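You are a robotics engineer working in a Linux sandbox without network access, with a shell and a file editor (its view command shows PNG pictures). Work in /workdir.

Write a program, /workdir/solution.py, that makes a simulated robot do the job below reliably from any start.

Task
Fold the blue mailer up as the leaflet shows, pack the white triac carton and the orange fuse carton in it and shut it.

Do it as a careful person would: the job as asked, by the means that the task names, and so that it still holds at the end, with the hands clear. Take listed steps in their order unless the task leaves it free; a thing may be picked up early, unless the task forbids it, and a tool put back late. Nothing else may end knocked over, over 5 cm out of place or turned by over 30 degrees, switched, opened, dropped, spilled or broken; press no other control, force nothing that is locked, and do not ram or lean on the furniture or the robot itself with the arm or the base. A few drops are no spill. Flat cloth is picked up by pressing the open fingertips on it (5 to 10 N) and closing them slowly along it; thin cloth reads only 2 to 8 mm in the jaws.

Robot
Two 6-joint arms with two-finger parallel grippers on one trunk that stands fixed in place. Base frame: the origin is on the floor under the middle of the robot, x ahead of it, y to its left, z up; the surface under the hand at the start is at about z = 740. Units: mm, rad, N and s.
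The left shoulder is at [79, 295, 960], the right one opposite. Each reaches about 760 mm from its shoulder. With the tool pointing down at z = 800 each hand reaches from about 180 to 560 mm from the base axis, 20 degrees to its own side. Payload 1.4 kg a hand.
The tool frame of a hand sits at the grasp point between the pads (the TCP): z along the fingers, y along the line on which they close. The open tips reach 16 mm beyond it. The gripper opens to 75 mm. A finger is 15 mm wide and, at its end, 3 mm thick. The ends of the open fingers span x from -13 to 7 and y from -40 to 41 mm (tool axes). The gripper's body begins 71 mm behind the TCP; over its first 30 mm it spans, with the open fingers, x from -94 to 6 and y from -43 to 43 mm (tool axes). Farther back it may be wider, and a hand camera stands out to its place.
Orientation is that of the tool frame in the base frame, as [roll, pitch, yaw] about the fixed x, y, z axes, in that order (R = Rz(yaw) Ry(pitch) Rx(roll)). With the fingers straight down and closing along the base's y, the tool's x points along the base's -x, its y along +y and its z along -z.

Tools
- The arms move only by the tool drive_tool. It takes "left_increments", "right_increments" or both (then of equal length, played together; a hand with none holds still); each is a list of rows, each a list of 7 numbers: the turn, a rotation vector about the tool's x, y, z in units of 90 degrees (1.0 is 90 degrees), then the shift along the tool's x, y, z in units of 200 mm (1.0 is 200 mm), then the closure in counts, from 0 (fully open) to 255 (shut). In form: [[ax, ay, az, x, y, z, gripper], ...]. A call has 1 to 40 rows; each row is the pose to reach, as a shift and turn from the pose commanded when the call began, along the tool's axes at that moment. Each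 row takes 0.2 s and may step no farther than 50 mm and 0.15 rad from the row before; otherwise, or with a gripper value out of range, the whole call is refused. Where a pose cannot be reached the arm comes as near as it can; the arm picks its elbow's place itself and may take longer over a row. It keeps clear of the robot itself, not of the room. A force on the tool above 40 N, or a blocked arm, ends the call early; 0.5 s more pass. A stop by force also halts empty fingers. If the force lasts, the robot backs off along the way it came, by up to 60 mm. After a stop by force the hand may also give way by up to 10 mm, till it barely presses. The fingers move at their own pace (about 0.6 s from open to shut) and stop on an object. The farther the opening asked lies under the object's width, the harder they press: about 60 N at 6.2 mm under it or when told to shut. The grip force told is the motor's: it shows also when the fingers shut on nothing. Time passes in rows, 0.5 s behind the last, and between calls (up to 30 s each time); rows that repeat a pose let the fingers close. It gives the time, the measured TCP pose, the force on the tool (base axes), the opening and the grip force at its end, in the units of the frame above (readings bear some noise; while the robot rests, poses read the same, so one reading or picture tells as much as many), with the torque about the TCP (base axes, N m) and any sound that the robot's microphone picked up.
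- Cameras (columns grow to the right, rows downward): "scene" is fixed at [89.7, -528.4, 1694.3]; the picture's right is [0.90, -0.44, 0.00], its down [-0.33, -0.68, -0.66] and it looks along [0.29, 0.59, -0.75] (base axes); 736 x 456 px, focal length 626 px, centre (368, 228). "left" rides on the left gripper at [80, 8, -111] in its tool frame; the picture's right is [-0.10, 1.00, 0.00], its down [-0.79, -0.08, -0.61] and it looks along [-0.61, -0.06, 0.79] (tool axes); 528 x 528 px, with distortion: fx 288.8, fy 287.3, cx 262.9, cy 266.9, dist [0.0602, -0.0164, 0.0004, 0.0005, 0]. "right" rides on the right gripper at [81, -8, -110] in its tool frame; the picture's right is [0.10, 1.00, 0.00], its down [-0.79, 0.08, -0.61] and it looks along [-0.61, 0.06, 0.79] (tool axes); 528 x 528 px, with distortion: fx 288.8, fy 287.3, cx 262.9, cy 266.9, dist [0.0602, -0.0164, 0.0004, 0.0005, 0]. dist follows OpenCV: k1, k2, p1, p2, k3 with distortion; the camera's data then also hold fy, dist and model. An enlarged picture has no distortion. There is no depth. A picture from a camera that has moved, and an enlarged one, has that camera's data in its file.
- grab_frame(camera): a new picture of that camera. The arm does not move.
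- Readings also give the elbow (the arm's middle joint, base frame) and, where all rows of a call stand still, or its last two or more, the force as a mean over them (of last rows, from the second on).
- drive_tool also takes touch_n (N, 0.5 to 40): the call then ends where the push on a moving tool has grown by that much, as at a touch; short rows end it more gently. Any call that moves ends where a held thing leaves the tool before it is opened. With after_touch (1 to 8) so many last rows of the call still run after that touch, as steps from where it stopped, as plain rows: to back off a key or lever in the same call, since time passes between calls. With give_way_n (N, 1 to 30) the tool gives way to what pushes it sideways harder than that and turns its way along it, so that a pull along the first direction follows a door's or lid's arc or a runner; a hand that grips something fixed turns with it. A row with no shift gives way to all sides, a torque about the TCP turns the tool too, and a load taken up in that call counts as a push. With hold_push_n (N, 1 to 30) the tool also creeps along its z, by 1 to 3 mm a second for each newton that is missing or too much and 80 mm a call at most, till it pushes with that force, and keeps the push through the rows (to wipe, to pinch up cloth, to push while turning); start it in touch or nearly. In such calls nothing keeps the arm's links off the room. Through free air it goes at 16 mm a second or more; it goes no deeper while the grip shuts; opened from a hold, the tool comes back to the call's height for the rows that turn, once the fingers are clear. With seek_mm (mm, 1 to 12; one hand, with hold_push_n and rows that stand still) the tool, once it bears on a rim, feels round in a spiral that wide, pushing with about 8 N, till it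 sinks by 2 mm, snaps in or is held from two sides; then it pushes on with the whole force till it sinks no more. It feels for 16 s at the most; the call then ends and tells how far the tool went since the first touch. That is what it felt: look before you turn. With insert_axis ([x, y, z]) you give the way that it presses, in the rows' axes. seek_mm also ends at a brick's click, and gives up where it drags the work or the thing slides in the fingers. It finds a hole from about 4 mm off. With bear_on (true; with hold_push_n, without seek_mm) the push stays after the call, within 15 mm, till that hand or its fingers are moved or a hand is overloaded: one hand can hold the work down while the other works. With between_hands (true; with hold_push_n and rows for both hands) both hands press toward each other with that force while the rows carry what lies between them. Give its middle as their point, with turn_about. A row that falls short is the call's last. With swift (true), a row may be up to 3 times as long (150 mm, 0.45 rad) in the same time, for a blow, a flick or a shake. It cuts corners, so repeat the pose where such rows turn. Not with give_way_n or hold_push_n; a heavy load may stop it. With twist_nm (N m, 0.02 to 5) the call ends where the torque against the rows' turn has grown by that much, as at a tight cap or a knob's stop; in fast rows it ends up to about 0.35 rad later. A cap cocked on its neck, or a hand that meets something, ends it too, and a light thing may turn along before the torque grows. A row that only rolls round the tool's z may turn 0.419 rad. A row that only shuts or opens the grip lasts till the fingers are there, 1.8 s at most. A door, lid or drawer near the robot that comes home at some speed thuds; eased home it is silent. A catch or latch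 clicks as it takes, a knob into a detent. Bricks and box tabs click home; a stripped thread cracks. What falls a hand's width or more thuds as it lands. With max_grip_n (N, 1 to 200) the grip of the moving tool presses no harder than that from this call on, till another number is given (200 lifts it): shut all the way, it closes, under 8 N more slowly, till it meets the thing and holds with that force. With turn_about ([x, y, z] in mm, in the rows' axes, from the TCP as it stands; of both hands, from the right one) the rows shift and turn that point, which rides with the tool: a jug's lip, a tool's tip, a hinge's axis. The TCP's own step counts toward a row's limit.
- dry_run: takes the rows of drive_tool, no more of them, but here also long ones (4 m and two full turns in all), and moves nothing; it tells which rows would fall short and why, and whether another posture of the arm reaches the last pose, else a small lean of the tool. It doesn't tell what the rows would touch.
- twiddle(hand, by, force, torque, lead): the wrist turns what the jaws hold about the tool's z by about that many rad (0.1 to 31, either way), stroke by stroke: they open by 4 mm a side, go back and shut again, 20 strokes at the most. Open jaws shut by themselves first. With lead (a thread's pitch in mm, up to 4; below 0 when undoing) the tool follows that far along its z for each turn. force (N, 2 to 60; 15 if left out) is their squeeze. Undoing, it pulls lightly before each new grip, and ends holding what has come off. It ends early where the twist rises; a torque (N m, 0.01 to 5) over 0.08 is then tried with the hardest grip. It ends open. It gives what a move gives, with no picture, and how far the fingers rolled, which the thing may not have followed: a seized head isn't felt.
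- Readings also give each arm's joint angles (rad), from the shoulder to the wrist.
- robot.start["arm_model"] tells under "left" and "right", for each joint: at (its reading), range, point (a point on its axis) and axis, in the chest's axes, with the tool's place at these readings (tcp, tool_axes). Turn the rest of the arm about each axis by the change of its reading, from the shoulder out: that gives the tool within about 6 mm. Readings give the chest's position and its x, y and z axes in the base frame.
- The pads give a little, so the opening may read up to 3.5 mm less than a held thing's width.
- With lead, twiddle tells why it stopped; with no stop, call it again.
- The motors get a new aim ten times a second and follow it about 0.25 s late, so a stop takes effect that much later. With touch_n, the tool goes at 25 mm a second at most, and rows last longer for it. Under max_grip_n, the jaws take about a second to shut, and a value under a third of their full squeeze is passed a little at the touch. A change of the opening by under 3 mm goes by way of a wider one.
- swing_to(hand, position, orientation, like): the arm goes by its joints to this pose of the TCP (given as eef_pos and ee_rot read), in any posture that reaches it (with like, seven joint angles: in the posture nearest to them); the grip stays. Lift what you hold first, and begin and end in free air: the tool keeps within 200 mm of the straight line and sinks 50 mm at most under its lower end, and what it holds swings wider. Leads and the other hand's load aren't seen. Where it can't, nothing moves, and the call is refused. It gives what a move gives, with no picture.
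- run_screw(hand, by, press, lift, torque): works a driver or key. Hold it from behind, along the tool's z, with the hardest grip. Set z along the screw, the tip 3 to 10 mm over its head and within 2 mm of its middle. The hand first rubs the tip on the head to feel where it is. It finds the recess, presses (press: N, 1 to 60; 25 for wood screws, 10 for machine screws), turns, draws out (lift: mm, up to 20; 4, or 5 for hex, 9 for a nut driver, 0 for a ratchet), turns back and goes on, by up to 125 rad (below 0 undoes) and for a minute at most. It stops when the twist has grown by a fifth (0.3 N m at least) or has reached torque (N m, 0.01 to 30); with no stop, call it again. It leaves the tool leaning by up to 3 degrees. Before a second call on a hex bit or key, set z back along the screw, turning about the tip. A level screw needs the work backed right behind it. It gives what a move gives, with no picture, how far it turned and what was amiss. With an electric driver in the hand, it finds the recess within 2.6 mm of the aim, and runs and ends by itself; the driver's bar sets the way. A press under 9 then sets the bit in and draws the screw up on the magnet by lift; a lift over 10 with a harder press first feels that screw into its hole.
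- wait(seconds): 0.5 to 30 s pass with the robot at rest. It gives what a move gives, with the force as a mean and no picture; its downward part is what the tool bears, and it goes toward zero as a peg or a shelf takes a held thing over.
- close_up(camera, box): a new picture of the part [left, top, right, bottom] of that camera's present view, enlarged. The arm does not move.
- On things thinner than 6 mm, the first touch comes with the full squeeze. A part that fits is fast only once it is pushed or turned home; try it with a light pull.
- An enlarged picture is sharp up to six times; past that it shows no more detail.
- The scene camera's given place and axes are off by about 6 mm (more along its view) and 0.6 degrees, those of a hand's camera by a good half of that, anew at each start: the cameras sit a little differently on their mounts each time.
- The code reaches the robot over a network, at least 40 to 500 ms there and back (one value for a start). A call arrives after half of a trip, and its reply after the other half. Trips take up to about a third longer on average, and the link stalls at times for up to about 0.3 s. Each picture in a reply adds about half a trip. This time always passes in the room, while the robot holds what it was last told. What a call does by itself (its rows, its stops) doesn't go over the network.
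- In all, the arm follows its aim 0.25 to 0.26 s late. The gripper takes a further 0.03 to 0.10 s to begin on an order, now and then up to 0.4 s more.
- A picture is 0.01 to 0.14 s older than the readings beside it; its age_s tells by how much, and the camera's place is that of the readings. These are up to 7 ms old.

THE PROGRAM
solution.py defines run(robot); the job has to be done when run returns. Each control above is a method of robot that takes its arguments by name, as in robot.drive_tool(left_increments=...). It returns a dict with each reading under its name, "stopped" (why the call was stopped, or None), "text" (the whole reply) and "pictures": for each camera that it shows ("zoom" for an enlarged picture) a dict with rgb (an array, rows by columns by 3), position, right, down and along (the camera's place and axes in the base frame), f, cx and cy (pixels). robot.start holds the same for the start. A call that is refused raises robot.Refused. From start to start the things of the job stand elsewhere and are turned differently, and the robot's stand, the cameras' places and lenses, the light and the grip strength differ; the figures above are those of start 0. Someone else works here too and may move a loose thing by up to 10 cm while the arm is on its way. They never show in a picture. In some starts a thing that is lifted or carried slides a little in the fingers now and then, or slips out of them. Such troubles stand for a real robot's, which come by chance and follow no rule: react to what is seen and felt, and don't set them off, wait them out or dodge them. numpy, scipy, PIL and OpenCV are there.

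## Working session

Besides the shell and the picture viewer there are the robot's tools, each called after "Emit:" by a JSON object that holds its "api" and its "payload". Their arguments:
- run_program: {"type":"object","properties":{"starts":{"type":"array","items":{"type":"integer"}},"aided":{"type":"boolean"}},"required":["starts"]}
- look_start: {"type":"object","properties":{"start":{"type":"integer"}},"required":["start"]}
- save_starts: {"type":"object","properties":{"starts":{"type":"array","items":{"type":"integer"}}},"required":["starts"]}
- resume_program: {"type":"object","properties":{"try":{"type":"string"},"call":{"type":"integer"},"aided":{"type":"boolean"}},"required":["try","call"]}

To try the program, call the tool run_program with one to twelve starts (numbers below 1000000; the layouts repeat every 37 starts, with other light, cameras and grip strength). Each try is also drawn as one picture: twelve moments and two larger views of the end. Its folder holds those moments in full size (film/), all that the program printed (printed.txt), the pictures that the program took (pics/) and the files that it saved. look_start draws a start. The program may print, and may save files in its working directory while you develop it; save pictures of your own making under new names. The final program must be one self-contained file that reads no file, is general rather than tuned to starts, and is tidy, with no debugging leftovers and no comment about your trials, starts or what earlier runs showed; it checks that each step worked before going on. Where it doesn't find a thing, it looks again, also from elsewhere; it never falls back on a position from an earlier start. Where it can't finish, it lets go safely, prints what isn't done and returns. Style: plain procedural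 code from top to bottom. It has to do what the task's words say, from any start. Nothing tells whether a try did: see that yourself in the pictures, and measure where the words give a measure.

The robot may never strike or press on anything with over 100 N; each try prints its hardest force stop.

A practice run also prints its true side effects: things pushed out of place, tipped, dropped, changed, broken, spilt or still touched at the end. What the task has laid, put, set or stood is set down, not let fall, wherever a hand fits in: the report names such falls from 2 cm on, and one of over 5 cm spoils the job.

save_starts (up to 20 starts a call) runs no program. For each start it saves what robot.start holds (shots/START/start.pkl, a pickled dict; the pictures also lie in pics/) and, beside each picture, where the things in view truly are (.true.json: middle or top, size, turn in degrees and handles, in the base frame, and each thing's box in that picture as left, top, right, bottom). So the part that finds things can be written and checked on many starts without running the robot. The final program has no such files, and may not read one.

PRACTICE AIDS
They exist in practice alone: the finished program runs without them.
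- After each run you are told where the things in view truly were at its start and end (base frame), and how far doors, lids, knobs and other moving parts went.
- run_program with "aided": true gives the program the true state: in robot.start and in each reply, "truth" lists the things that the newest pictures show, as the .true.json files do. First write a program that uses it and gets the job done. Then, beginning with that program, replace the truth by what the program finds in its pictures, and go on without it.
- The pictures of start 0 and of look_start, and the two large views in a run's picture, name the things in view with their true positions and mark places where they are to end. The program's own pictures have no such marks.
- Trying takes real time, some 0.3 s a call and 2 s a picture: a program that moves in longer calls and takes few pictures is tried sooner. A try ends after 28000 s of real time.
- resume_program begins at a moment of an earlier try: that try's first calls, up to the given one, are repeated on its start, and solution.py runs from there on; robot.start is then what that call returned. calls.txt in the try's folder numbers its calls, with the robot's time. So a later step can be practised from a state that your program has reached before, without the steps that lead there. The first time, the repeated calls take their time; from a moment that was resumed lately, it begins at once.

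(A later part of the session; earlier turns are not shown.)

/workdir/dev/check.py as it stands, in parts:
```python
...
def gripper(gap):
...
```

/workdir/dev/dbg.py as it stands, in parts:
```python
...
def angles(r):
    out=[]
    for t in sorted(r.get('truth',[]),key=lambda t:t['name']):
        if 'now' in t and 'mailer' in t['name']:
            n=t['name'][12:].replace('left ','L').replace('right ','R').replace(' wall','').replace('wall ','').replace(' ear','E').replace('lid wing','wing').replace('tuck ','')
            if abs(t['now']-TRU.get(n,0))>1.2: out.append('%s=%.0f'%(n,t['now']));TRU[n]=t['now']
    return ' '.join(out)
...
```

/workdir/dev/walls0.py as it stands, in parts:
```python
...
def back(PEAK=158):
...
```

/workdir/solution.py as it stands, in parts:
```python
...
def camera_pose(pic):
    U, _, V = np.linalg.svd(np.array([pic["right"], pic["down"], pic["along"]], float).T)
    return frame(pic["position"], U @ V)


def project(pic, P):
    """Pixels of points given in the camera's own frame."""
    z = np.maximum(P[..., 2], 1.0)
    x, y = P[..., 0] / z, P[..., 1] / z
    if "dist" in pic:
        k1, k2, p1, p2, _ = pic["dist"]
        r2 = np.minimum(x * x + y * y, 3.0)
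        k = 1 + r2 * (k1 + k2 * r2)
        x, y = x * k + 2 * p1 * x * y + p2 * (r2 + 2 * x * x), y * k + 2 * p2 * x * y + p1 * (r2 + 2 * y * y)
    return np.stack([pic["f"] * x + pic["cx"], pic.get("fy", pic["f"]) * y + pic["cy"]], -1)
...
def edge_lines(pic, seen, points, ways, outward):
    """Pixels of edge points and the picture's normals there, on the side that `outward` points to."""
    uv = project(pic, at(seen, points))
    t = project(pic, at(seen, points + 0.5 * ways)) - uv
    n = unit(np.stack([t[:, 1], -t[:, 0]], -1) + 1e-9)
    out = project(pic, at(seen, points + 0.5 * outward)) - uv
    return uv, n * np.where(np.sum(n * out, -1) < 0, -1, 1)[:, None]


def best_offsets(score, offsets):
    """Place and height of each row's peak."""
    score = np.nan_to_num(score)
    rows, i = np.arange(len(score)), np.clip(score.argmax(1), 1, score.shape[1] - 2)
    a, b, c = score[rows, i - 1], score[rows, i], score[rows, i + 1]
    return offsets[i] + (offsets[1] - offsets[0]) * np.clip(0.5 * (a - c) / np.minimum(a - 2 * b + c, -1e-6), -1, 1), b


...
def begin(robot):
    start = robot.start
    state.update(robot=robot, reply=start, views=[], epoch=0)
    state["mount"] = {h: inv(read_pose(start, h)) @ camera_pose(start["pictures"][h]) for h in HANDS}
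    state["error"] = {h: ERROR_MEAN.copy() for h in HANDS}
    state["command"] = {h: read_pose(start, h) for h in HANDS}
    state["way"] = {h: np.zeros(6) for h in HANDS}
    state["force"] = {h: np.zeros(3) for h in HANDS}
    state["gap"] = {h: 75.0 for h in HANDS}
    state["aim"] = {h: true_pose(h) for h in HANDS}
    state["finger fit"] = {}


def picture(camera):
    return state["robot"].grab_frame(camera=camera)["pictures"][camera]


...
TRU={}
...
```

```bash
mkdir -p /workdir/src && cd /workdir/src && cat > a_geo.py <<'E'
"""Folds the blue mailer, packs the two cartons in it and shuts it.

The flat blank serves as a target for calibrating both arms. From then on every motion is planned in the mailer's
frame, and the hand cameras measure the mailer's place and fold angles after each step. Units: mm, degrees, N.
"""
import cv2
import numpy as np
from scipy.optimize import least_squares
from scipy.spatial.transform import Rotation as Rot

HANDS = ("left", "right")
OUT = {"left": -1.0, "right": 1.0}  # each hand's side of the mailer
TABLE = 740.0
UP = np.array([0, 0, 1.0])
NO_FORCE = (0, 0, 0)

state = {}


# ------------------------------------------------------------------------------------------------ frames
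def sin(deg):
    return np.sin(np.radians(deg))


def cos(deg):
    return np.cos(np.radians(deg))


def unit(v):
    v = np.asarray(v, float)
    return v / np.linalg.norm(v, axis=-1, keepdims=True)


def turn(axis, deg):
    return cv2.Rodrigues(np.asarray(axis, float) * np.radians(deg))[0]


def rx(deg):
    return turn((1, 0, 0), deg)


def ry(deg):
    return turn((0, 1, 0), deg)


def rz(deg):
    return turn((0, 0, 1), deg)


def rotvec(R):
    return Rot.from_matrix(R).as_rotvec()


def frame(p=(0, 0, 0), R=np.eye(3)):
    T = np.eye(4)
    T[:3, :3], T[:3, 3] = R, p
    return T


def inv(T):
    return frame(-T[:3, :3].T @ T[:3, 3], T[:3, :3].T)


def at(T, points):
    return np.asarray(points, float) @ T[:3, :3].T + T[:3, 3]


def about(point, axis, deg):
    R = turn(axis, deg)
    return frame(np.asarray(point, float) - R @ point, R)


def twist(v):
    """The motion by a shift and a rotation vector (rad)."""
    return frame(v[:3], cv2.Rodrigues(np.asarray(v[3:6], float))[0])


def axes(z, toward_x):
    """The rotation with this z axis and its x axis as near as can be to the given direction."""
    z = unit(z)
    x = unit(np.asarray(toward_x, float) - z * np.dot(toward_x, z))
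    return np.array([x, np.cross(z, x), z]).T


def planar(v):
    """The frame of a thing on the table from its x, y and heading."""
    return frame((v[0], v[1], TABLE), rz(v[2]))


def planar_values(T):
    return np.array([T[0, 3], T[1, 3], np.degrees(np.arctan2(T[1, 0], T[0, 0]))])


def along_edges(corners, step, closed=True):
    """Evenly spread points on a polyline, with the direction of the line at each."""
    corners = np.array(corners, float)
    points, ways = [], []
    for a, b in list(zip(corners, np.roll(corners, -1, 0)))[:None if closed else -1]:
        n = int(np.linalg.norm(b - a) / step + 0.3)
        points += [a + (b - a) * (k + 0.5) / n for k in range(n)]
        ways += [unit(b - a) for _ in range(n)]
    return np.array(points), np.array(ways)


# ------------------------------------------------------------------------------------------------ the arms
# Joints: base yaw, shoulder, elbow, wrist pitch, wrist yaw, roll (rad); all zero with the upper arm upright,
# the forearm level and the fingers straight down.
FOOT = {"left": np.array([60, 300, 960.0]), "right": np.array([60, -300, 960.0])}
JOINT_LOW = np.array([-2.5, -1.53, -1.53, -3.10, -1.53, -2.05])
JOINT_HIGH = np.array([2.5, 2.05, 1.48, -0.036, 1.53, 2.05])
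JOINT_POINT = np.array([[0, 0, 0], [20, 0, 0], [20, 0, 264], [265, 0, 324], [265, 0, 250], [265, 0, 250.0]])
JOINT_AXIS = np.array([[0, 0, 1], [0, 1, 0], [0, 1, 0], [0, 1, 0], [1, 0, 0], [0, 0, 1.0]])
DOWN = np.diag([-1.0, 1.0, -1.0])
TOOL_AT_ZERO = frame((221, 0, 83.7), DOWN)
TIP = np.array([1.5, 0, 16.0])

# A finger's edges, from its tip back. The straight edge (tool x = 7) is on the camera's side.
FINGER_EDGES = ([(7, 0, 16), (7, 0, -63)], [(7, 1.8, 16), (7, 7, -13), (7, 23.3, -52), (7, 23.3, -63)],
                [(-4, 0, 16), (-43, 2, -25), (-72, 2, -45)], [(-4, 1.8, 16), (-12, 7, -13), (-30, 23, -52)])
FINGER = np.vstack([np.vstack([along_edges(edge, 2.5, False)[0], edge]) for edge in FINGER_EDGES])


def fingers(gap):
    """Points on the edges of either finger, in the tool frame."""
    return [(FINGER + (0, gap / 2, 0)) * (1, s, 1) for s in (-1, 1)]


def link_frames(hand, q):
    frames = [frame(FOOT[hand])]
    for point, axis, angle in zip(JOINT_POINT, JOINT_AXIS, q):
        frames.append(frames[-1] @ about(point, axis, np.degrees(angle)))
    return frames[1:]


def forward(hand, q):
    return link_frames(hand, q)[-1] @ TOOL_AT_ZERO


def joints_for(hand, T):
    """Joint angles for a tool pose, and their least margin to the limits, which is negative out of reach."""
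    wrist = at(T, (-44, 0, -166.3)) - FOOT[hand]
    yaw = np.arctan2(wrist[1], wrist[0])
    R = rz(-np.degrees(yaw)) @ T[:3, :3] @ DOWN
    pitch, lean = np.arctan2(R[0, 2], R[2, 2]), -np.arcsin(np.clip(R[1, 2], -1, 1))
    roll = (ry(np.degrees(pitch)) @ rx(np.degrees(lean))).T @ R
    r, z = np.hypot(wrist[0], wrist[1]) + 74 * np.sin(pitch) - 20, wrist[2] + 74 * np.cos(pitch)
    upper, fore, span = 264, np.hypot(245, 60), np.hypot(r, z)
    bend = np.arccos(np.clip((span ** 2 - upper ** 2 - fore ** 2) / (2 * upper * fore), -1, 1))
    shoulder = np.arctan2(r, z) - np.arctan2(fore * np.sin(bend), upper + fore * np.cos(bend))
    elbow = bend - np.arctan2(245, 60)
    q = np.array([yaw, shoulder, elbow, pitch - shoulder - elbow, lean, np.arctan2(roll[1, 0], roll[0, 0])])
    return q, min(np.min(q - JOINT_LOW), np.min(JOINT_HIGH - q), (upper + fore - 4 - span) / 100)


def levers(hand, q):
    """How the fingertips move with each joint (m/rad)."""
    frames = link_frames(hand, q)
    tip = at(frames[-1] @ TOOL_AT_ZERO, TIP)
    return np.array([np.cross(T[:3, :3] @ axis, tip - at(T, point))
                     for T, point, axis in zip(frames, JOINT_POINT, JOINT_AXIS)]) / 1000


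# ------------------------------------------------------------------------------------------------ the mailer
# Mailer frame: origin on the table under the middle of the floor panel, x to the right, y toward the lid.
CARD = 2.9


def mirrored(half):
    return half + [(-x, y) for x, y in half[::-1]]


def make_panels():
    """name: (parent, point on the hinge, hinge axis, outline), all as the blank lies flat."""
    panels = {
        "floor": (None, None, None, mirrored([(93.3, -56.5), (93.3, 56.5)])),
        "front": ("floor", (0, -56.5), (-1, 0, 0), mirrored(
            [(0, -106.8), (5.5, -108.2), (9.5, -112.2), (11, -117.6), (90.2, -117.6), (90.2, -56.5)])[:-1]),
        "back": ("floor", (0, 56.5), (1, 0, 0), mirrored([(90.2, 56.5), (90.2, 118.4)])),
        "lid": ("back", (0, 118.4), (1, 0, 0), mirrored([(82.3, 118.4), (82.3, 228.4)])),
        "flap": ("lid", (0, 228.4), (1, 0, 0), mirrored(
            [(77.6, 228.4), (77.6, 260), (76.2, 269), (71, 276.3), (63.5, 281.2), (54.5, 283)])),
    }
    ear = [(90, 59.7), (138, 59.7), (142.6, 64.1), (142.6, 99.6), (117.4, 113.6), (90, 116)]
    for side, s in (("left", -1), ("right", 1)):
        for name, parent, hinge, outline in (
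            ("front ear", "front", 90, [(x, -y) for x, y in ear[::-1]]),
            ("back ear", "back", 90, ear),
            ("outer", "floor", 93.3, [(93.3, -57.7), (154.6, -57.7), (154.6, 57.7), (93.3, 57.7)]),
            ("top", side + " outer", 154.2, [(154.6, -53.9), (161.2, -53.7), (161.2, 53.7), (154.6, 53.9)]),
            ("inner", side + " top", 161.2, [(161.2, -53.7), (220.2, -50.7), (220.2, -40.6), (223.4, -38.8),
                                             (223.4, -20.8), (220.2, -19), (220.2, 19), (223.4, 20.8),
                                             (223.4, 38.8), (220.2, 40.6), (220.2, 50.7), (161.2, 53.7)]),
            ("wing", "lid", 81.6, [(82.3, 120.4), (90.5, 122.1), (99.2, 125.8), (108, 132.3), (116.7, 141),
                                   (125.5, 152.5), (134.2, 167), (134.2, 202.7), (82.3, 220.7)]),
        ):
            panels[side + " " + name] = (parent, (s * hinge, 0), (0, -s, 0), [(s * x, y) for x, y in outline[::s]])
    return panels


PANELS = make_panels()
SLOTS = [[(s * 84.7, t * 18), (s * 89.2, t * 18), (s * 89.2, t * 41.7), (s * 84.7, t * 41.7)]
         for s in (-1, 1) for t in (-1, 1)]


def panel_frames(angles):
    """Where each panel is, as the motion from its flat place, for the given fold angles."""
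    frames = {"floor": np.eye(4)}
    for name, (parent, point, axis, _) in PANELS.items():
        if parent:
            frames[name] = frames[parent] @ about(np.array([*point, CARD / 2]), axis, angles.get(name, 0.0))
    return frames


def make_panel_map():
    """The flat blank at 4 pixels a mm; each pixel holds its panel's number, counted from 1."""
    image = np.zeros((2000, 2000), np.uint8)
    shapes = [(k + 1, panel[3]) for k, panel in enumerate(PANELS.values())] + [(0, slot) for slot in SLOTS]
    for number, outline in shapes:
        cv2.fillPoly(image, [np.round((np.array(outline) + (250, 170)) * 4).astype(np.int32)], number)
    return image


PANEL_MAP = make_panel_map()
PANEL_NUMBER = {name: k + 1 for k, name in enumerate(PANELS)}


def panel_at(points):
    """The number of the panel at each point of the flat blank, 0 beside it."""
    pixels = np.clip(np.round((np.asarray(points)[..., :2] + (250, 170)) * 4), 0, 1999).astype(int)
    return PANEL_MAP[pixels[..., 1], pixels[..., 0]]


def make_rims():
    """name: points on the panel's edges, their outward normals, and how wide the flat blank is open beyond each."""
    rims = {}
    for name, panel in PANELS.items():
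        outlines = [panel[3]] + (SLOTS if name == "floor" else [])
        points, ways = (np.vstack(part) for part in zip(*(along_edges(outline, 4.5) for outline in outlines)))
        points, normals = np.c_[points, 0 * points[:, 0]], np.c_[ways[:, 1], -ways[:, 0], 0 * ways[:, 0]]
        normals[panel_at(points + 1.2 * normals) == PANEL_NUMBER[name]] *= -1
        beyond = np.array([panel_at(points + d * normals) == 0 for d in (1.2, 2.5, 3.6)])
        rims[name] = points, normals, np.cumprod(beyond, axis=0).sum(0) * 1.2
    return rims


RIMS = make_rims()
BLANK_POINTS = np.vstack([points[clear > 3] for points, _, clear in RIMS.values()]) + CARD * UP
BLANK_NORMALS = np.vstack([normals[clear > 3] for _, normals, clear in RIMS.values()])


E
cat > b_mot.py <<'E'
# ------------------------------------------------------------------------------------------------ read and true poses
# An arm's errors: shift and tilt of its foot, six joint offsets, then shift and turn of its camera.
ERROR_MEAN = np.array([0, 0, 0, 0, -0.8, 0, 0, 0, 0, 0, 0, 0, 0, 0, 0, 0, 0.0])
ERROR_SPREAD = np.array([7, 2, 2, 0.4, 0.7, 1.0, 0.6, 0.5, 2, 1.5, 2, 3, 3, 3, 0.35, 0.35, 0.35])
LINK_WEIGHTS = ((1, (20, 0, 132), 15.0), (2, (150, 0, 324), 10.0), (3, (265, 0, 290), 5.0), (5, (265, 0, 190), 9.0))
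SAG = np.radians([0, 0.04, 0.04, 0.28, 0.1, 0])  # for each N m, unseen by the motors
SLACK = np.radians([0, 0.02, 0, 0.15, 0.12, 0])
WIND_UP = np.radians([0.13, 0.03, 0.01, 0.02, 0.05, 0.04])  # lag of a link behind its motor
STICTION = np.radians([0.28, 0.68, 0.52, 0.4, 0.41, 0.4])  # lag of a motor behind its command
STIFFNESS = np.array([80, 80, 80, 11, 11, 11.0])  # N m/rad


def read_pose(hand):
    reply = state["reply"]
    return frame(reply[hand + "_eef_pos"], Rot.from_euler("xyz", reply[hand + "_ee_rot"]).as_matrix())


def read_gap(hand):
    return state["reply"][hand + "_finger_gap"]


def droop(hand, q):
    """How far each joint bends under the arm's weight."""
    frames = link_frames(hand, q)
    torque = np.zeros(6)
    for i in range(1, 5):
        point, axis = at(frames[i], JOINT_POINT[i]), frames[i][:3, :3] @ JOINT_AXIS[i]
        for link, centre, weight in LINK_WEIGHTS:
            if link >= i:
                arm = at(frames[link], centre) - point
                torque[i] += weight * (axis[1] * arm[0] - axis[0] * arm[1]) / 1000
    return SAG * torque + SLACK * np.tanh(torque / 0.1)


def foot_error(hand, error):
    return frame(FOOT[hand] + error[:3], rx(error[3]) @ ry(error[4])) @ frame(-FOOT[hand])


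def bent_joints(hand):
    q = joints_for(hand, read_pose(hand))[0]
    return q + droop(hand, q) - WIND_UP * state["way"][hand]


def bent_pose(hand, q, error):
    return foot_error(hand, error) @ forward(hand, q + np.radians(error[5:11]))


def true_pose(hand):
    return bent_pose(hand, bent_joints(hand), state["error"][hand])


def true_mount(hand, error):
    """The hand camera's pose in the tool frame."""
    return frame(error[11:14]) @ state["mount"][hand] @ twist(np.r_[0, 0, 0, np.radians(error[14:17])])


def motor_joints(hand, T):
    """The joint readings at which the tool truly has the pose T, and their margin to the limits."""
    error = state["error"][hand]
    q, margin = joints_for(hand, inv(foot_error(hand, error)) @ T)
    q = q - np.radians(error[5:11]) - droop(hand, q)
    return q, min(margin, np.min(q - JOINT_LOW), np.min(JOINT_HIGH - q))


def reachable(hand, T, margin=0.03):
    return motor_joints(hand, T)[1] > margin


def within_reach(hand, T):
    """The pose, leaned about the fingertips by as little as it takes for the arm to reach it."""
    for _ in range(15):
        if reachable(hand, T):
            return T
        T = max((about(at(T, TIP), axis, 2) @ T for axis in np.vstack([np.eye(3), -np.eye(3)])),
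                key=lambda leaned: motor_joints(hand, leaned)[1])
    raise RuntimeError("the %s hand cannot reach %s" % (hand, np.round(T[:3, 3])))


# ------------------------------------------------------------------------------------------------ moving
def between(A, B, t):
    """The pose part of the way from A to B, with the fingertips on a straight line."""
    R = A[:3, :3] @ cv2.Rodrigues(t * rotvec(A[:3, :3].T @ B[:3, :3]))[0]
    return frame((1 - t) * at(A, TIP) + t * at(B, TIP) - R @ TIP, R)


def rows_needed(A, B, step, turn_step):
    return int(np.ceil(max(np.linalg.norm(at(B, TIP) - at(A, TIP)) / step,
                           np.linalg.norm(rotvec(A[:3, :3].T @ B[:3, :3])) / turn_step, 0.5)))


def increment(start, T, gap):
    step = inv(start) @ T
    return [*(rotvec(step[:3, :3]) / (np.pi / 2)).tolist(), *(step[:3, 3] / 200).tolist(),
            float(np.clip(255 * (1 - gap / 75), 0, 255))]


def send(commands, **options):
    """Plays a list of (commanded pose, opening) for each hand that moves. Tells whether it got to the end."""
    rows = {hand: [(state["command"][hand], state["gap"][hand])] for hand in commands}
    for k in range(max(len(stops) for stops in commands.values())):
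        steps = {hand: (rows[hand][-1][0], *stops[min(k, len(stops) - 1)]) for hand, stops in commands.items()}
        n = max(rows_needed(A, B, 42, 0.14) for A, B, _ in steps.values())
        for hand, (A, B, gap) in steps.items():
            rows[hand] += [(between(A, B, (i + 1) / n), gap) for i in range(n)]
    total = max(len(stops) for stops in rows.values())
    for first in range(1, total, 40):
        call = {}
        for hand in commands:
            part = rows[hand][first:first + 40]
            call[hand + "_increments"] = [increment(state["command"][hand], T, gap) for T, gap in part]
            state["command"][hand], state["gap"][hand] = part[-1]
        reply = state["reply"] = state["robot"].drive_tool(**call, **options)
        if reply["stopped"] and "left the tool" in reply["stopped"]:
            # Card that shifts between the fingers ends a call and slackens both arms: take up the load and go on.
            done = min(first - 1 + int(reply["stopped"].split("row ")[1].split()[0]), total - 1)
            rest = {}
            for hand in HANDS:
                stops = rows[hand][done:] if hand in commands else [(state["command"][hand], state["gap"][hand])]
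                state["command"][hand] = read_pose(hand)
                rest[hand] = [(between(read_pose(hand), stops[0][0], t), stops[0][1]) for t in (0.25, 0.5, 0.75)] + stops
            return send(rest, **options)
        if reply["stopped"] or "short by" in reply["text"]:
            for hand in HANDS if reply["stopped"] else [h for h in commands if h + " hand out of" in reply["text"]]:
                state["command"][hand], state["aim"][hand] = read_pose(hand), true_pose(hand)
                state["force"][hand] = np.zeros(3)
            return False
    return True


def move(paths, speed=150, dwell=1):
    """Takes the hands through lists of true poses at about `speed` mm/s. A pose may come in a tuple with the force
    (mailer frame) that the fingertips are to exert there, and after that the opening."""
    commands = {}
    for hand, stops in paths.items():
        rows, T, force, gap = [], state["aim"][hand], state["force"][hand], state["gap"][hand]
        for stop in stops:
            goal, push, opening = (*stop, gap)[:3] if isinstance(stop, tuple) else (stop, NO_FORCE, gap)
            goal, push = within_reach(hand, goal), state["mailer"][:3, :3] @ push
            n = max(rows_needed(T, goal, speed * 0.2, min(0.12, speed * 0.002)),
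                    int(np.linalg.norm(push - force) / 4), int(abs(opening - gap) / (speed * 0.2)))
            notches = max(1, int(abs(opening - gap) / 4))
            rows += [(between(T, goal, t), force + t * (push - force),
                      gap + round(t * notches) / notches * (opening - gap)) for t in np.arange(1, n + 1) / n]
            T, force, gap = goal, push, opening
        last, way, commands[hand] = motor_joints(hand, state["aim"][hand])[0], state["way"][hand], []
        for T, force, gap in rows + rows[-1:] * dwell:
            q = motor_joints(hand, T)[0]
            way = np.clip(way + (q - last) / np.radians(0.12), -1, 1)
            lead = way * (STICTION + WIND_UP) + levers(hand, q) @ force / STIFFNESS
            commands[hand].append((forward(hand, q + lead), gap))
            last = q
        state["aim"][hand], state["force"][hand], state["way"][hand] = T, force, way
    return send(commands)


def go(hand, *stops, speed=150, dwell=1, gap=None):
    """Moves one hand; with `gap` its fingers go to that opening as it sets out."""
    if gap is not None:
        state["gap"][hand] = gap
    return move({hand: stops}, speed, dwell)


def grip(hand, gap, rows=4, **options):
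    return send({hand: [(state["command"][hand], gap)] * rows}, **options)


def pose(tip, R, point=TIP):
    """The tool pose with this orientation that puts a point of the tool at `tip`, both in the mailer's frame."""
    return state["mailer"] @ frame(np.asarray(tip, float) - R @ point, R)


def tool(tip, lean=(0, 0), edge=0):
    """A pose whose hand leans toward the mailer's x and y, with its straight edge facing front (0) or right (90)."""
    return pose(tip, axes((*-np.tan(np.radians(lean)), -1), (sin(edge), -cos(edge), 0)))


def shifted(T, v):
    return frame(state["mailer"][:3, :3] @ v) @ T


def above(T, height):
    return frame(height * UP) @ T


def backed_off(T, distance):
    return T @ frame((0, 0, -distance))


def in_mailer(hand):
    return inv(state["mailer"]) @ true_pose(hand)


E
cd /workdir; python3 - <<'E'
exec(open('src/a_geo.py').read()); exec(open('src/b_mot.py').read())
print(len(BLANK_POINTS))
G={};exec(open('dev/geo.py').read(),G);exec(open('dev/vis.py').read(),G);print(len(G['BLANK_POINTS']))
from scipy.spatial.distance import cdist
D=cdist(BLANK_POINTS,G['BLANK_POINTS']);print((D.min(1)>0.01).sum(),(D.min(0)>0.01).sum(), np.abs(BLANK_NORMALS-G['BLANK_NORMALS'][D.argmin(1)]).max(1)[D.min(1)<0.01].max())
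print({k:(len(v[0]),int((v[2]>0).sum())) for k,v in RIMS.items()})
E
```

```text
426
426
0 0 0.0
{'floor': (180, 52), 'front': (106, 42), 'back': (108, 8), 'lid': (120, 6), 'flap': (88, 54), 'left front ear': (43, 31), 'left back ear': (43, 31), 'left outer': (76, 28), 'left top': (50, 2), 'left inner': (74, 50), 'left wing': (58, 36), 'right front ear': (43, 31), 'right back ear': (43, 31), 'right outer': (76, 28), 'right top': (50, 2), 'right inner': (74, 50), 'right wing': (58, 36)}
```

```bash
cd /workdir/src && cat > c_vis.py <<'E'
# ------------------------------------------------------------------------------------------------ pictures
def camera_pose(pic):
    U, _, V = np.linalg.svd(np.array([pic["right"], pic["down"], pic["along"]], float).T)
    return frame(pic["position"], U @ V)


def project(pic, points):
    """Pixels of points given in the camera's own frame."""
    z = np.maximum(points[..., 2], 1.0)
    x, y = points[..., 0] / z, points[..., 1] / z
    k1, k2, p1, p2, _ = pic["dist"]
    r2 = np.minimum(x * x + y * y, 3.0)
    k = 1 + r2 * (k1 + k2 * r2)
    x, y = x * k + 2 * p1 * x * y + p2 * (r2 + 2 * x * x), y * k + 2 * p2 * x * y + p1 * (r2 + 2 * y * y)
    return np.stack([pic["f"] * x + pic["cx"], pic["fy"] * y + pic["cy"]], -1)


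def shoot(hand):
    """A picture from a hand's camera, with the camera's true pose and a smoothed copy that is NaN behind the gripper."""
    pic = dict(state["robot"].grab_frame(camera=hand)["pictures"][hand])
    mount = true_mount(hand, state["error"][hand])
    hidden = np.zeros(pic["rgb"].shape[:2], np.uint8)
    for points in fingers(read_gap(hand)):
        cv2.fillConvexPoly(hidden, cv2.convexHull(project(pic, at(inv(mount), points)).astype(np.int32)), 1)
    hidden[int(project(pic, at(inv(mount), (-95, 0, -60)))[1]):] = 1
    pic["image"] = cv2.GaussianBlur(pic["rgb"].astype(np.float32), (0, 0), 0.6)
    pic["image"][cv2.dilate(hidden, np.ones((9, 9), np.uint8)) > 0] = np.nan
    pic["pose"], pic["hand"] = true_pose(hand) @ mount, hand
    return pic


def sample(image, uv):
    return cv2.remap(image, uv[..., 0].astype(np.float32), uv[..., 1].astype(np.float32), cv2.INTER_LINEAR,
                     borderMode=cv2.BORDER_CONSTANT, borderValue=(np.nan,) * 4)


def colours_at(pic, points):
    """The picture's colours at a grid of points in the base frame; NaN where it doesn't show them."""
    local = at(inv(pic["pose"]), points)
    return sample(pic["image"], np.where(local[..., 2:] > 20, project(pic, local), -9))


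def table_grid(x, y, height=0.0):
    return np.stack(np.broadcast_arrays(np.asarray(x, float)[:, None], y, TABLE + height), -1)


def blueness(colours):
    return (colours[..., 2] - colours[..., 0]) / (colours[..., 2] + colours[..., 0] + 20)


def viewing(eye, target, edge):
    """The tool pose that has the camera at `eye`, on the side `edge` of the fingers, and the target well clear of
    them in the picture. All in the base frame."""
    R = axes(np.subtract(target, eye), edge) @ ry(16)
    return frame(eye - R @ (80, 0, -111), R)


def edge_lines(pic, seen, points, ways, outward):
    """Pixels of edge points and the picture's normals there, on the side that `outward` points to."""
    uv = project(pic, at(seen, points))
    t = project(pic, at(seen, points + 0.5 * ways)) - uv
    n = unit(np.stack([t[:, 1], -t[:, 0]], -1) + 1e-9)
    out = project(pic, at(seen, points + 0.5 * outward)) - uv
    return uv, n * np.where(np.sum(n * out, -1) < 0, -1, 1)[:, None]


def best_offsets(score, offsets):
    """Place and height of each row's peak."""
    score = np.nan_to_num(score)
    rows, i = np.arange(len(score)), np.clip(score.argmax(1), 1, score.shape[1] - 2)
    a, b, c = score[rows, i - 1], score[rows, i], score[rows, i + 1]
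    return offsets[i] + (offsets[1] - offsets[0]) * np.clip(0.5 * (a - c) / np.minimum(a - 2 * b + c, -1e-6), -1, 1), b


# ------------------------------------------------------------------------------------------------ the flat blank
def find_blank(pic):
    """The place on the table where the blank's shape best matches the blue in the picture."""
    x, y, near = np.arange(100, 900, 6), np.arange(-500, 600, 6), np.arange(-330, 331, 6)
    blue = blueness(colours_at(pic, table_grid(x, y)))
    vote = np.float32(blue > 0.18) - np.float32(blue < 0.1)
    best = (-np.inf, None)
    for heading in range(-180, 180, 6):
        inside = np.uint8(panel_at(table_grid(near, near) @ rz(heading)) > 0)
        shape = 2.0 * inside - cv2.dilate(inside, np.ones((13, 13), np.uint8))
        score = cv2.filter2D(vote, -1, shape, borderType=cv2.BORDER_CONSTANT)
        i, j = np.unravel_index(score.argmax(), score.shape)
        best = max(best, (score[i, j], (x[i], y[j], heading)))
    return planar(best[1])


def fit_blank(pic, seen):
    """Refines the flat blank's pose in the camera's frame. Gives it with its information matrix, or None."""
    for reach in (40, 30, 20, 12, 8, 5, 4, 3):
        uv, n = edge_lines(pic, seen, BLANK_POINTS, np.cross(UP, BLANK_NORMALS), BLANK_NORMALS)
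        s = np.arange(-reach - 3, reach + 3.1, 0.5)
        c = sample(pic["image"], uv[:, None] + n[:, None] * s[:, None])
        excess, light, blue = c[..., 2] - c[..., 0], c.max(-1), blueness(c)
        score = ((excess[:, 5:-7] - excess[:, 7:-5]) * (blue[:, :-12] > 0.12) * (blue[:, 12:] < 0.1)
                 * (light[:, 12:] > 0.6 * light[:, :-12]) * np.exp(-(s[6:-6] / reach) ** 2 / 2))
        offset, height = best_offsets(score, s[6:-6])
        ok = (height > 5) & (at(seen, BLANK_POINTS)[:, 2] > 20)
        if ok.sum() < 30:
            return None
        goal = (uv + n * offset[:, None])[ok]

        def misses(v):
            across = np.sum((project(pic, at(twist(v) @ seen, BLANK_POINTS[ok])) - goal) * n[ok], -1)
            return np.r_[across, v[:3] * reach / 300]

        fit = least_squares(misses, np.zeros(6), loss="cauchy", f_scale=max(0.5, reach / 8),
                            x_scale=[1, 1, 1, 0.005, 0.005, 0.005])
        seen = twist(fit.x) @ seen
    good = np.abs(fit.fun[:-3]) < 1
    return (seen, fit.jac.T @ fit.jac) if good.sum() > 80 and good.mean() > 0.75 else None


def fit_mount(pics):
    """How far the camera lies off its given place, from the outline of the open fingers in its pictures."""
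    pic, mount = pics[0], state["mount"][pics[0]["hand"]]
    points, ways, outward = [], [], []
    for s in (-1, 1):
        for line, out in (([(7, 23.3, -52), (7, 7.0, -13), (7, 1.8, 16)], (0, s, 0)),
                          ([(7, 1.8, 15.8), (7, 0.8, 15.8)], (0, 0, 1)),
                          ([(7, 0.8, 16), (-4, 0, 16), (-20, 0.4, -1), (-43, 2.2, -25)], (0, -s, 0))):
            p, way = along_edges((np.array(line) + (0, 37.5, 0)) * (1, s, 1), 0.6 if out[2] else 2.5, False)
            points, ways, outward = points + [p], ways + [way], outward + [np.tile(out, (len(p), 1))]
    points, ways, outward = np.vstack(points), np.vstack(ways), np.vstack(outward)
    image = np.percentile([p["rgb"].max(-1) for p in pics], 80, axis=0)
    image = cv2.GaussianBlur(np.minimum(image, np.percentile(image[150:260], 30)).astype(np.float32), (0, 0), 0.7)
    shift = np.zeros(3)
    for reach in (20, 14, 8, 4, 3):
        uv, n = edge_lines(pic, inv(frame(shift) @ mount), points, ways, outward)
        s = np.arange(-reach - 1, reach + 1.1, 0.5)
        c = sample(image, uv[:, None] + n[:, None] * s[:, None])
        offset, height = best_offsets(c[:, 4:] - c[:, :-4], s[2:-2])
        ok = height > 0.4 * np.median(height)
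        goal = (uv + n * offset[:, None])[ok]
        shift = least_squares(
            lambda v: np.sum((project(pic, at(inv(frame(v) @ mount), points[ok])) - goal) * n[ok], -1),
            shift, loss="cauchy", f_scale=max(0.5, reach / 8)).x
    return shift


# ------------------------------------------------------------------------------------------------ calibration
def solve_errors():
    """Fits both arms' errors and the blank's places to all the views so far. Gives each view's misfit."""
    views, n = state["views"], len(ERROR_MEAN)

    def unpack(v):
        return {"left": v[:n], "right": v[n:2 * n]}, [planar(place) for place in v[2 * n:].reshape(-1, 3)]

    def misses(v):
        (errors, places), out = unpack(v), []
        mounts = {hand: true_mount(hand, errors[hand]) for hand in HANDS}
        for view in views:
            hand = view["hand"]
            D = inv(bent_pose(hand, view["joints"], errors[hand]) @ mounts[hand]) @ places[view["place"]] @ inv(view["seen"])
            out.append(view["weight"] @ np.r_[D[:3, 3], rotvec(D[:3, :3])])
        for hand in HANDS:
            out.append((errors[hand] - ERROR_MEAN) / ERROR_SPREAD)
            if hand in state["camera shift"]:
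                out.append((errors[hand][11:14] - state["camera shift"][hand]) / 0.25)
        return np.concatenate(out)

    start = np.concatenate([state["error"][hand] for hand in HANDS] + [planar_values(T) for T in state["places"]])
    fit = least_squares(misses, start, loss="soft_l1", f_scale=2, max_nfev=12)
    motors = {hand: motor_joints(hand, state["aim"][hand])[0] for hand in HANDS}
    state["error"], state["places"] = unpack(fit.x)
    state["aim"] = {hand: bent_pose(hand, q + droop(hand, q), state["error"][hand]) for hand, q in motors.items()}
    state["mailer"] = state["places"][-1]
    for view in views:
        error = state["error"][view["hand"]]
        view["pose"] = bent_pose(view["hand"], view["joints"], error) @ true_mount(view["hand"], error)
    return np.linalg.norm(fit.fun[:6 * len(views)].reshape(-1, 6), axis=1)


def view_blank(hand):
    """Adds a view of the blank at its latest place to the calibration. Tells whether the blank was seen."""
    pic = shoot(hand)
    fit = fit_blank(pic, inv(pic["pose"]) @ state["mailer"]) or fit_blank(pic, inv(pic["pose"]) @ find_blank(pic))
    if fit:
        seen, information = fit
        spread = np.linalg.inv(information) * 0.3 ** 2 + np.diag([0.35] * 3 + [0.0015] * 3) ** 2
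        place = len(state["places"]) - 1
        if all(view["place"] != place for view in state["views"]):
            state["mailer"] = state["places"][place] = planar(planar_values(pic["pose"] @ seen))
        state["views"].append(dict(pic, joints=bent_joints(hand), seen=seen, place=place,
                                   weight=np.linalg.cholesky(np.linalg.inv(spread)).T))
    return bool(fit)


def rest(hand):
    """Takes a hand up and out to its side."""
    tip = at(state["aim"][hand], TIP)
    go(hand, above(state["aim"][hand], max(0, TABLE + 130 - tip[2])),
       frame((260, -420 * OUT[hand], 920), DOWN), speed=200, gap=75)


def overview(hand):
    """Looks over the table from high up, from one place after another, till the blank is seen."""
    for x, y in ((350, 130), (350, 20), (330, 240), (420, 130), (280, 100), (350, -80)):
        go(hand, viewing((x, y - 40 * OUT[hand], 1080), (x + 110, y, TABLE), (-1, 0, 0)), speed=200, gap=75)
        if view_blank(hand):
            return
    raise RuntimeError("the flat mailer was not found")


def random_view(hand):
    """A pose over the blank, with a chance lean and roll, that shows the blank and that the hand can go to."""
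    rng = state["random"]
    while True:
        tip = at(state["mailer"], rng.uniform((-200, -120, 70), (200, 120, 150)))
        lean = rng.normal(0, 25, 2)
        T = frame(tip, rx(lean[0]) @ ry(lean[1]) @ rz(rng.uniform(-110, 110)) @ DOWN)
        camera = inv(state["mailer"]) @ T @ state["mount"][hand]
        ray = camera[:3, :3] @ unit((0, -0.35, 1))
        x, y, _ = camera[:3, 3] - ray * camera[2, 3] / min(ray[2], -0.01)
        if (np.hypot(*lean) < 50 and ray[2] < -0.4 and abs(x) < 130 and abs(y - 30) < 110
                and tip[0] > 230 and at(T, (-44, 0, -166))[0] > 260
                and all(reachable(hand, between(state["aim"][hand], T, t), 0.08) for t in np.linspace(1, 0.2, 9))):
            return T


def calibrate(count):
    """Finds the blank anew and takes so many more views of it with each hand."""
    for _ in range(3):
        state["places"].append(state["mailer"])
        first = len(state["views"])
        for hand in HANDS:
            overview(hand)
            solve_errors()
            for _ in range(count):
                go(hand, random_view(hand), speed=200, dwell=2)
                view_blank(hand)
            if hand not in state["camera shift"] or count > 5:
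                state["camera shift"][hand] = fit_mount([view for view in state["views"] if view["hand"] == hand])
            rest(hand)
        misfit = solve_errors()[first:]
        if len(misfit) > count + 1 and np.percentile(misfit, 85) < 8:
            return
        del state["views"][first:], state["places"][-1]
    raise RuntimeError("the views of the flat mailer do not agree")


def begin(robot):
    state.update(robot=robot, reply=robot.start, mailer=planar((400, 120, -90)), angles={}, views=[], places=[],
                 random=np.random.default_rng(1))
    state["camera shift"] = {}
    state["mount"] = {hand: inv(read_pose(hand)) @ camera_pose(robot.start["pictures"][hand]) for hand in HANDS}
    state["error"] = {hand: ERROR_MEAN.copy() for hand in HANDS}
    state["command"] = {hand: read_pose(hand) for hand in HANDS}
    state["way"] = {hand: np.zeros(6) for hand in HANDS}
    state["force"] = {hand: np.zeros(3) for hand in HANDS}
    state["gap"] = {hand: 75.0 for hand in HANDS}
    state["aim"] = {hand: true_pose(hand) for hand in HANDS}


E
cat > z_dbg.py <<'E'
# ======== development hooks
import pickle, sys, os, time
from PIL import Image
np.set_printoptions(precision=1,suppress=True,linewidth=200)
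OFF=[0];TRU={};SHOTS=[0];VERBOSE=[True];LASTTRUTH=[[]]
def callno(): return state['robot']._n-1+OFF[0]
def truth(n,r=None): return next((t for t in (r or {}).get('truth',LASTTRUTH[0]) if t['name']==n),None)
def tname(n): return n[12:].replace(' wall','').replace('wall ','').replace('lid wing','wing').replace('tuck ','')
def short(n): return n.replace('left ','L').replace('right ','R').replace(' ear','E')
TANG={}
def changes(r):
    out=[]
    for t in sorted(r.get('truth',[]),key=lambda t:t['name']):
        if 'now' in t and 'mailer' in t['name']:
            n=tname(t['name']);TANG[n]=t['now']
            if abs(t['now']-TRU.get(n,0))>1.5: out.append('%s=%.0f'%(short(n),t['now']));TRU[n]=t['now']
        elif t['name']=='blue mailer' or 'carton' in t['name']:
            v=np.array([*t['centre'],t['yaw'],t['tilt']]);TANG[t['name']]=v
            if t['name'] not in TRU or np.abs(v-TRU[t['name']]).max()>1.5: out.append('%s%s'%(t['name'].split()[0],v.astype(int).tolist()));TRU[t['name']]=v
    return ' '.join(out)
def felt(hand):
    q = joints_for(hand, read_pose(hand))[0]
    lag = joints_for(hand, state["command"][hand])[0] - q - state["way"][hand] * STICTION
    give = levers(hand, q) / STIFFNESS[:, None]
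    return state["mailer"][:3, :3].T @ np.linalg.lstsq(give / STICTION[:, None], lag / STICTION, rcond=None)[0]
def where():
    f=sys._getframe(2)
    while f.f_code.co_name in ('go','move','_move','grip','send','<lambda>','shoot'): f=f.f_back
    return '%s:%d'%(f.f_code.co_name,f.f_lineno)
class Spy:
    def __init__(s,robot): s.r=robot;s.start=robot.start;s.Refused=robot.Refused;s.tag=''
    @property
    def _n(s): return s.r._n
    def __getattr__(s,name):
        def call(**k):
            r=getattr(s.r,name)(**k)
            if 'truth' in r: LASTTRUTH[0]=r['truth']
            ex=[l for l in r['text'].split('\n') if l.startswith(('heard','stopped')) or 'short by' in l or 'leant' in l]
            if ex: print('   NOTE #%d'%callno(),[e[:150] for e in ex])
            if name=='grab_frame':
                c=changes(r)
                if c: print('      ',c)
            return r
        return call
_move=move;_grip=grip;_shoot=shoot
def tell(hands):
    s='%s #%d'%(where(),callno())
    for h in hands:
        Mi=inv(state['mailer']);tip=at(Mi@true_pose(h),TIP);aim=at(Mi@state['aim'][h],TIP)
        s+=' %s %s off %s F %s g%.1f'%(h[0],np.round(tip).astype(int),np.round(tip-aim).astype(int),np.round(felt(h)).astype(int),read_gap(h))
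    c=changes(state['reply'])
    if VERBOSE[0]: print(s,c)
def move(paths,*a,**k):
    ok=_move(paths,*a,**k);tell(paths);return ok
def grip(hand,*a,**k):
    ok=_grip(hand,*a,**k);tell([hand]);return ok
def shoot(hand):
    pic=_shoot(hand);SHOTS[0]+=1
    d={k:v for k,v in pic.items() if k!='image'};d['hidden']=np.packbits(np.isnan(pic['image'][...,0]))
    d.update(truth=LASTTRUTH[0],tang=dict(TANG),mailer=state['mailer'],angles=dict(state['angles']),where=where(),call=callno(),joints=bent_joints(hand),table=state.get('table'))
    pickle.dump(d,open('shot%03d.pkl'%callno(),'wb'));return pic
def save(tag):
    state['call']=callno();state['tang']=dict(TANG)
    slim={k:v for k,v in state.items() if k not in('robot',)}
    if tag not in ('cal','laid'): slim['views']=[]
    pickle.dump(slim,open('state_%s.pkl'%tag,'wb'));print('SAVED',tag,'call',callno(),'t',state['reply']['time_s'])
def load(robot,path):
    state.update(pickle.load(open('/workdir/runs/'+path,'rb')));state['robot']=Spy(robot);OFF[0]=state.get('call',0);TANG.update(state.get('tang',{}))
def peek():
    return state['robot'].grab_frame(camera='scene')
NS=[0]
def snap(tag,P=(0,0,30),half=170):
    p=peek()['pictures']['scene'];c=at(inv(camera_pose(p))@state['mailer'],P);uv=c[:2]/c[2]*p['f']+(p['cx'],p['cy']);w=half*p['f']/c[2]
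    r=state['robot'].close_up(camera='scene',box=[int(uv[0]-w*1.6),int(uv[1]-w),int(uv[0]+w*1.6),int(uv[1]+w)]);NS[0]+=1
    im=r['pictures']['zoom']['rgb'];Image.fromarray(np.clip(im*min(2,200/np.percentile(im,90)),0,255).astype(np.uint8)).save('s%02d_%s.png'%(NS[0],tag))
E
cat > z_exp.py <<'E'
def run(robot):
    begin(Spy(robot));VERBOSE[0]=False;t=time.process_time()
    rest('right');calibrate(4);print(solve_errors(),planar_values(state['mailer']),TANG.get('blue mailer'),state['camera shift'],'cpu',time.process_time()-t)
    for eye,target in (((330,-150,1080),(350,-150,TABLE)),((450,-150,1050),(620,-150,TABLE))):
        go('right',viewing(eye,target,(-1,0,0)),speed=200,dwell=2);shoot('right')
    for n in ('white triac carton','orange fuse carton'):
        if n in TANG:
            x,y=TANG[n][:2];d=unit((x-60,y+300,0));r=np.hypot(x-60,y+300);lean=np.interp(r,[450,650],[0,35]);
            P=np.array([x,y,TABLE+70])-d*max(0,r-620);R=axes(d*sin(lean)-UP*cos(lean),-d)
            go('right',frame(P-R@TIP,R),speed=200,dwell=2);shoot('right')
    rest('right');save('cal')
E
cd /workdir; cat > build.sh <<'E'
#!/bin/bash
cd /workdir; if [ "$1" = final ]; then cat src/[a-y]_*.py > solution.py; else cat src/[a-y]_*.py src/z_dbg.py src/z_exp.py > solution.py; fi; python3 -c "import solution"
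E
./build.sh; python3 - <<'E'
import os;os.environ['OMP_NUM_THREADS']='1'
exec(open('/workdir/solution.py').read())
class R: start=pickle.load(open('shots/4/start.pkl','rb'))
begin(R)
for hand in HANDS:
    for x, y in ((350, 130), (350, 20), (330, 240), (420, 130), (280, 100), (350, -80)):
        T=viewing((x, y - 40 * OUT[hand], 1080), (x + 110, y, TABLE), (-1, 0, 0));q,m=motor_joints(hand,T)
        print(hand,x,y,at(T,TIP),np.degrees(q),'%.2f'%m)
for eye,target in (((330,-150,1080),(350,-150,TABLE)),((450,-150,1050),(620,-150,TABLE))):
    T=viewing(eye,target,(-1,0,0));q,m=motor_joints('right',T);print(at(T,TIP),np.degrees(q),'%.2f'%m)
E
```

```text
left 350 130 [432.5 155.5 956.4] [-16.5  36.7 -31.8  -8.5  -6.2  16.8] 0.11
left 350 20 [432.5  45.5 956.4] [-29.3  55.  -64.5   4.6  -5.4  29.7] -0.12
left 330 240 [412.5 265.5 956.4] [ -1.9  27.  -16.7 -12.1  -6.7   2.1] 0.18
left 420 130 [502.5 155.5 956.4] [-14.3  62.2 -76.4  10.8  -6.3  14.5] -0.24
left 280 100 [362.5 125.5 956.4] [-23.9  22.   -9.6 -16.7  -5.8  24.3] 0.25
left 350 -80 [432.5 -54.5 956.4] [-38.8  63.5 -76.4   7.1  -4.6  39.1] -0.50
right 350 130 [432.5 104.5 956.4] [ 42.7  64.9 -76.4   5.4   4.3 -43.1] -0.79
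right 350 20 [432.5  -5.5 956.4] [ 33.4  61.8 -76.4   9.2   5.1 -33.7] -0.20
right 330 240 [412.5 214.5 956.4] [ 51.3  67.3 -76.4   2.4   3.4 -51.7] -1.40
right 420 130 [502.5 104.5 956.4] [ 38.3  66.9 -76.4   3.7   4.7 -38.7] -1.28
right 280 100 [362.5  74.5 956.4] [ 45.7  61.5 -76.4   8.5   4.  -46. ] -0.19
right 350 -80 [ 432.5 -105.5  956.4] [ 22.7  41.9 -40.7  -5.6   5.9 -23. ] 0.06
[ 378.8 -150.   938.9] [ 20.3  41.5 -32.3   3.    4.7 -19.8] -0.09
[ 554.6 -150.   943.4] [ 16.7  63.6 -76.4   0.4  -3.4 -16.3] -0.31
```

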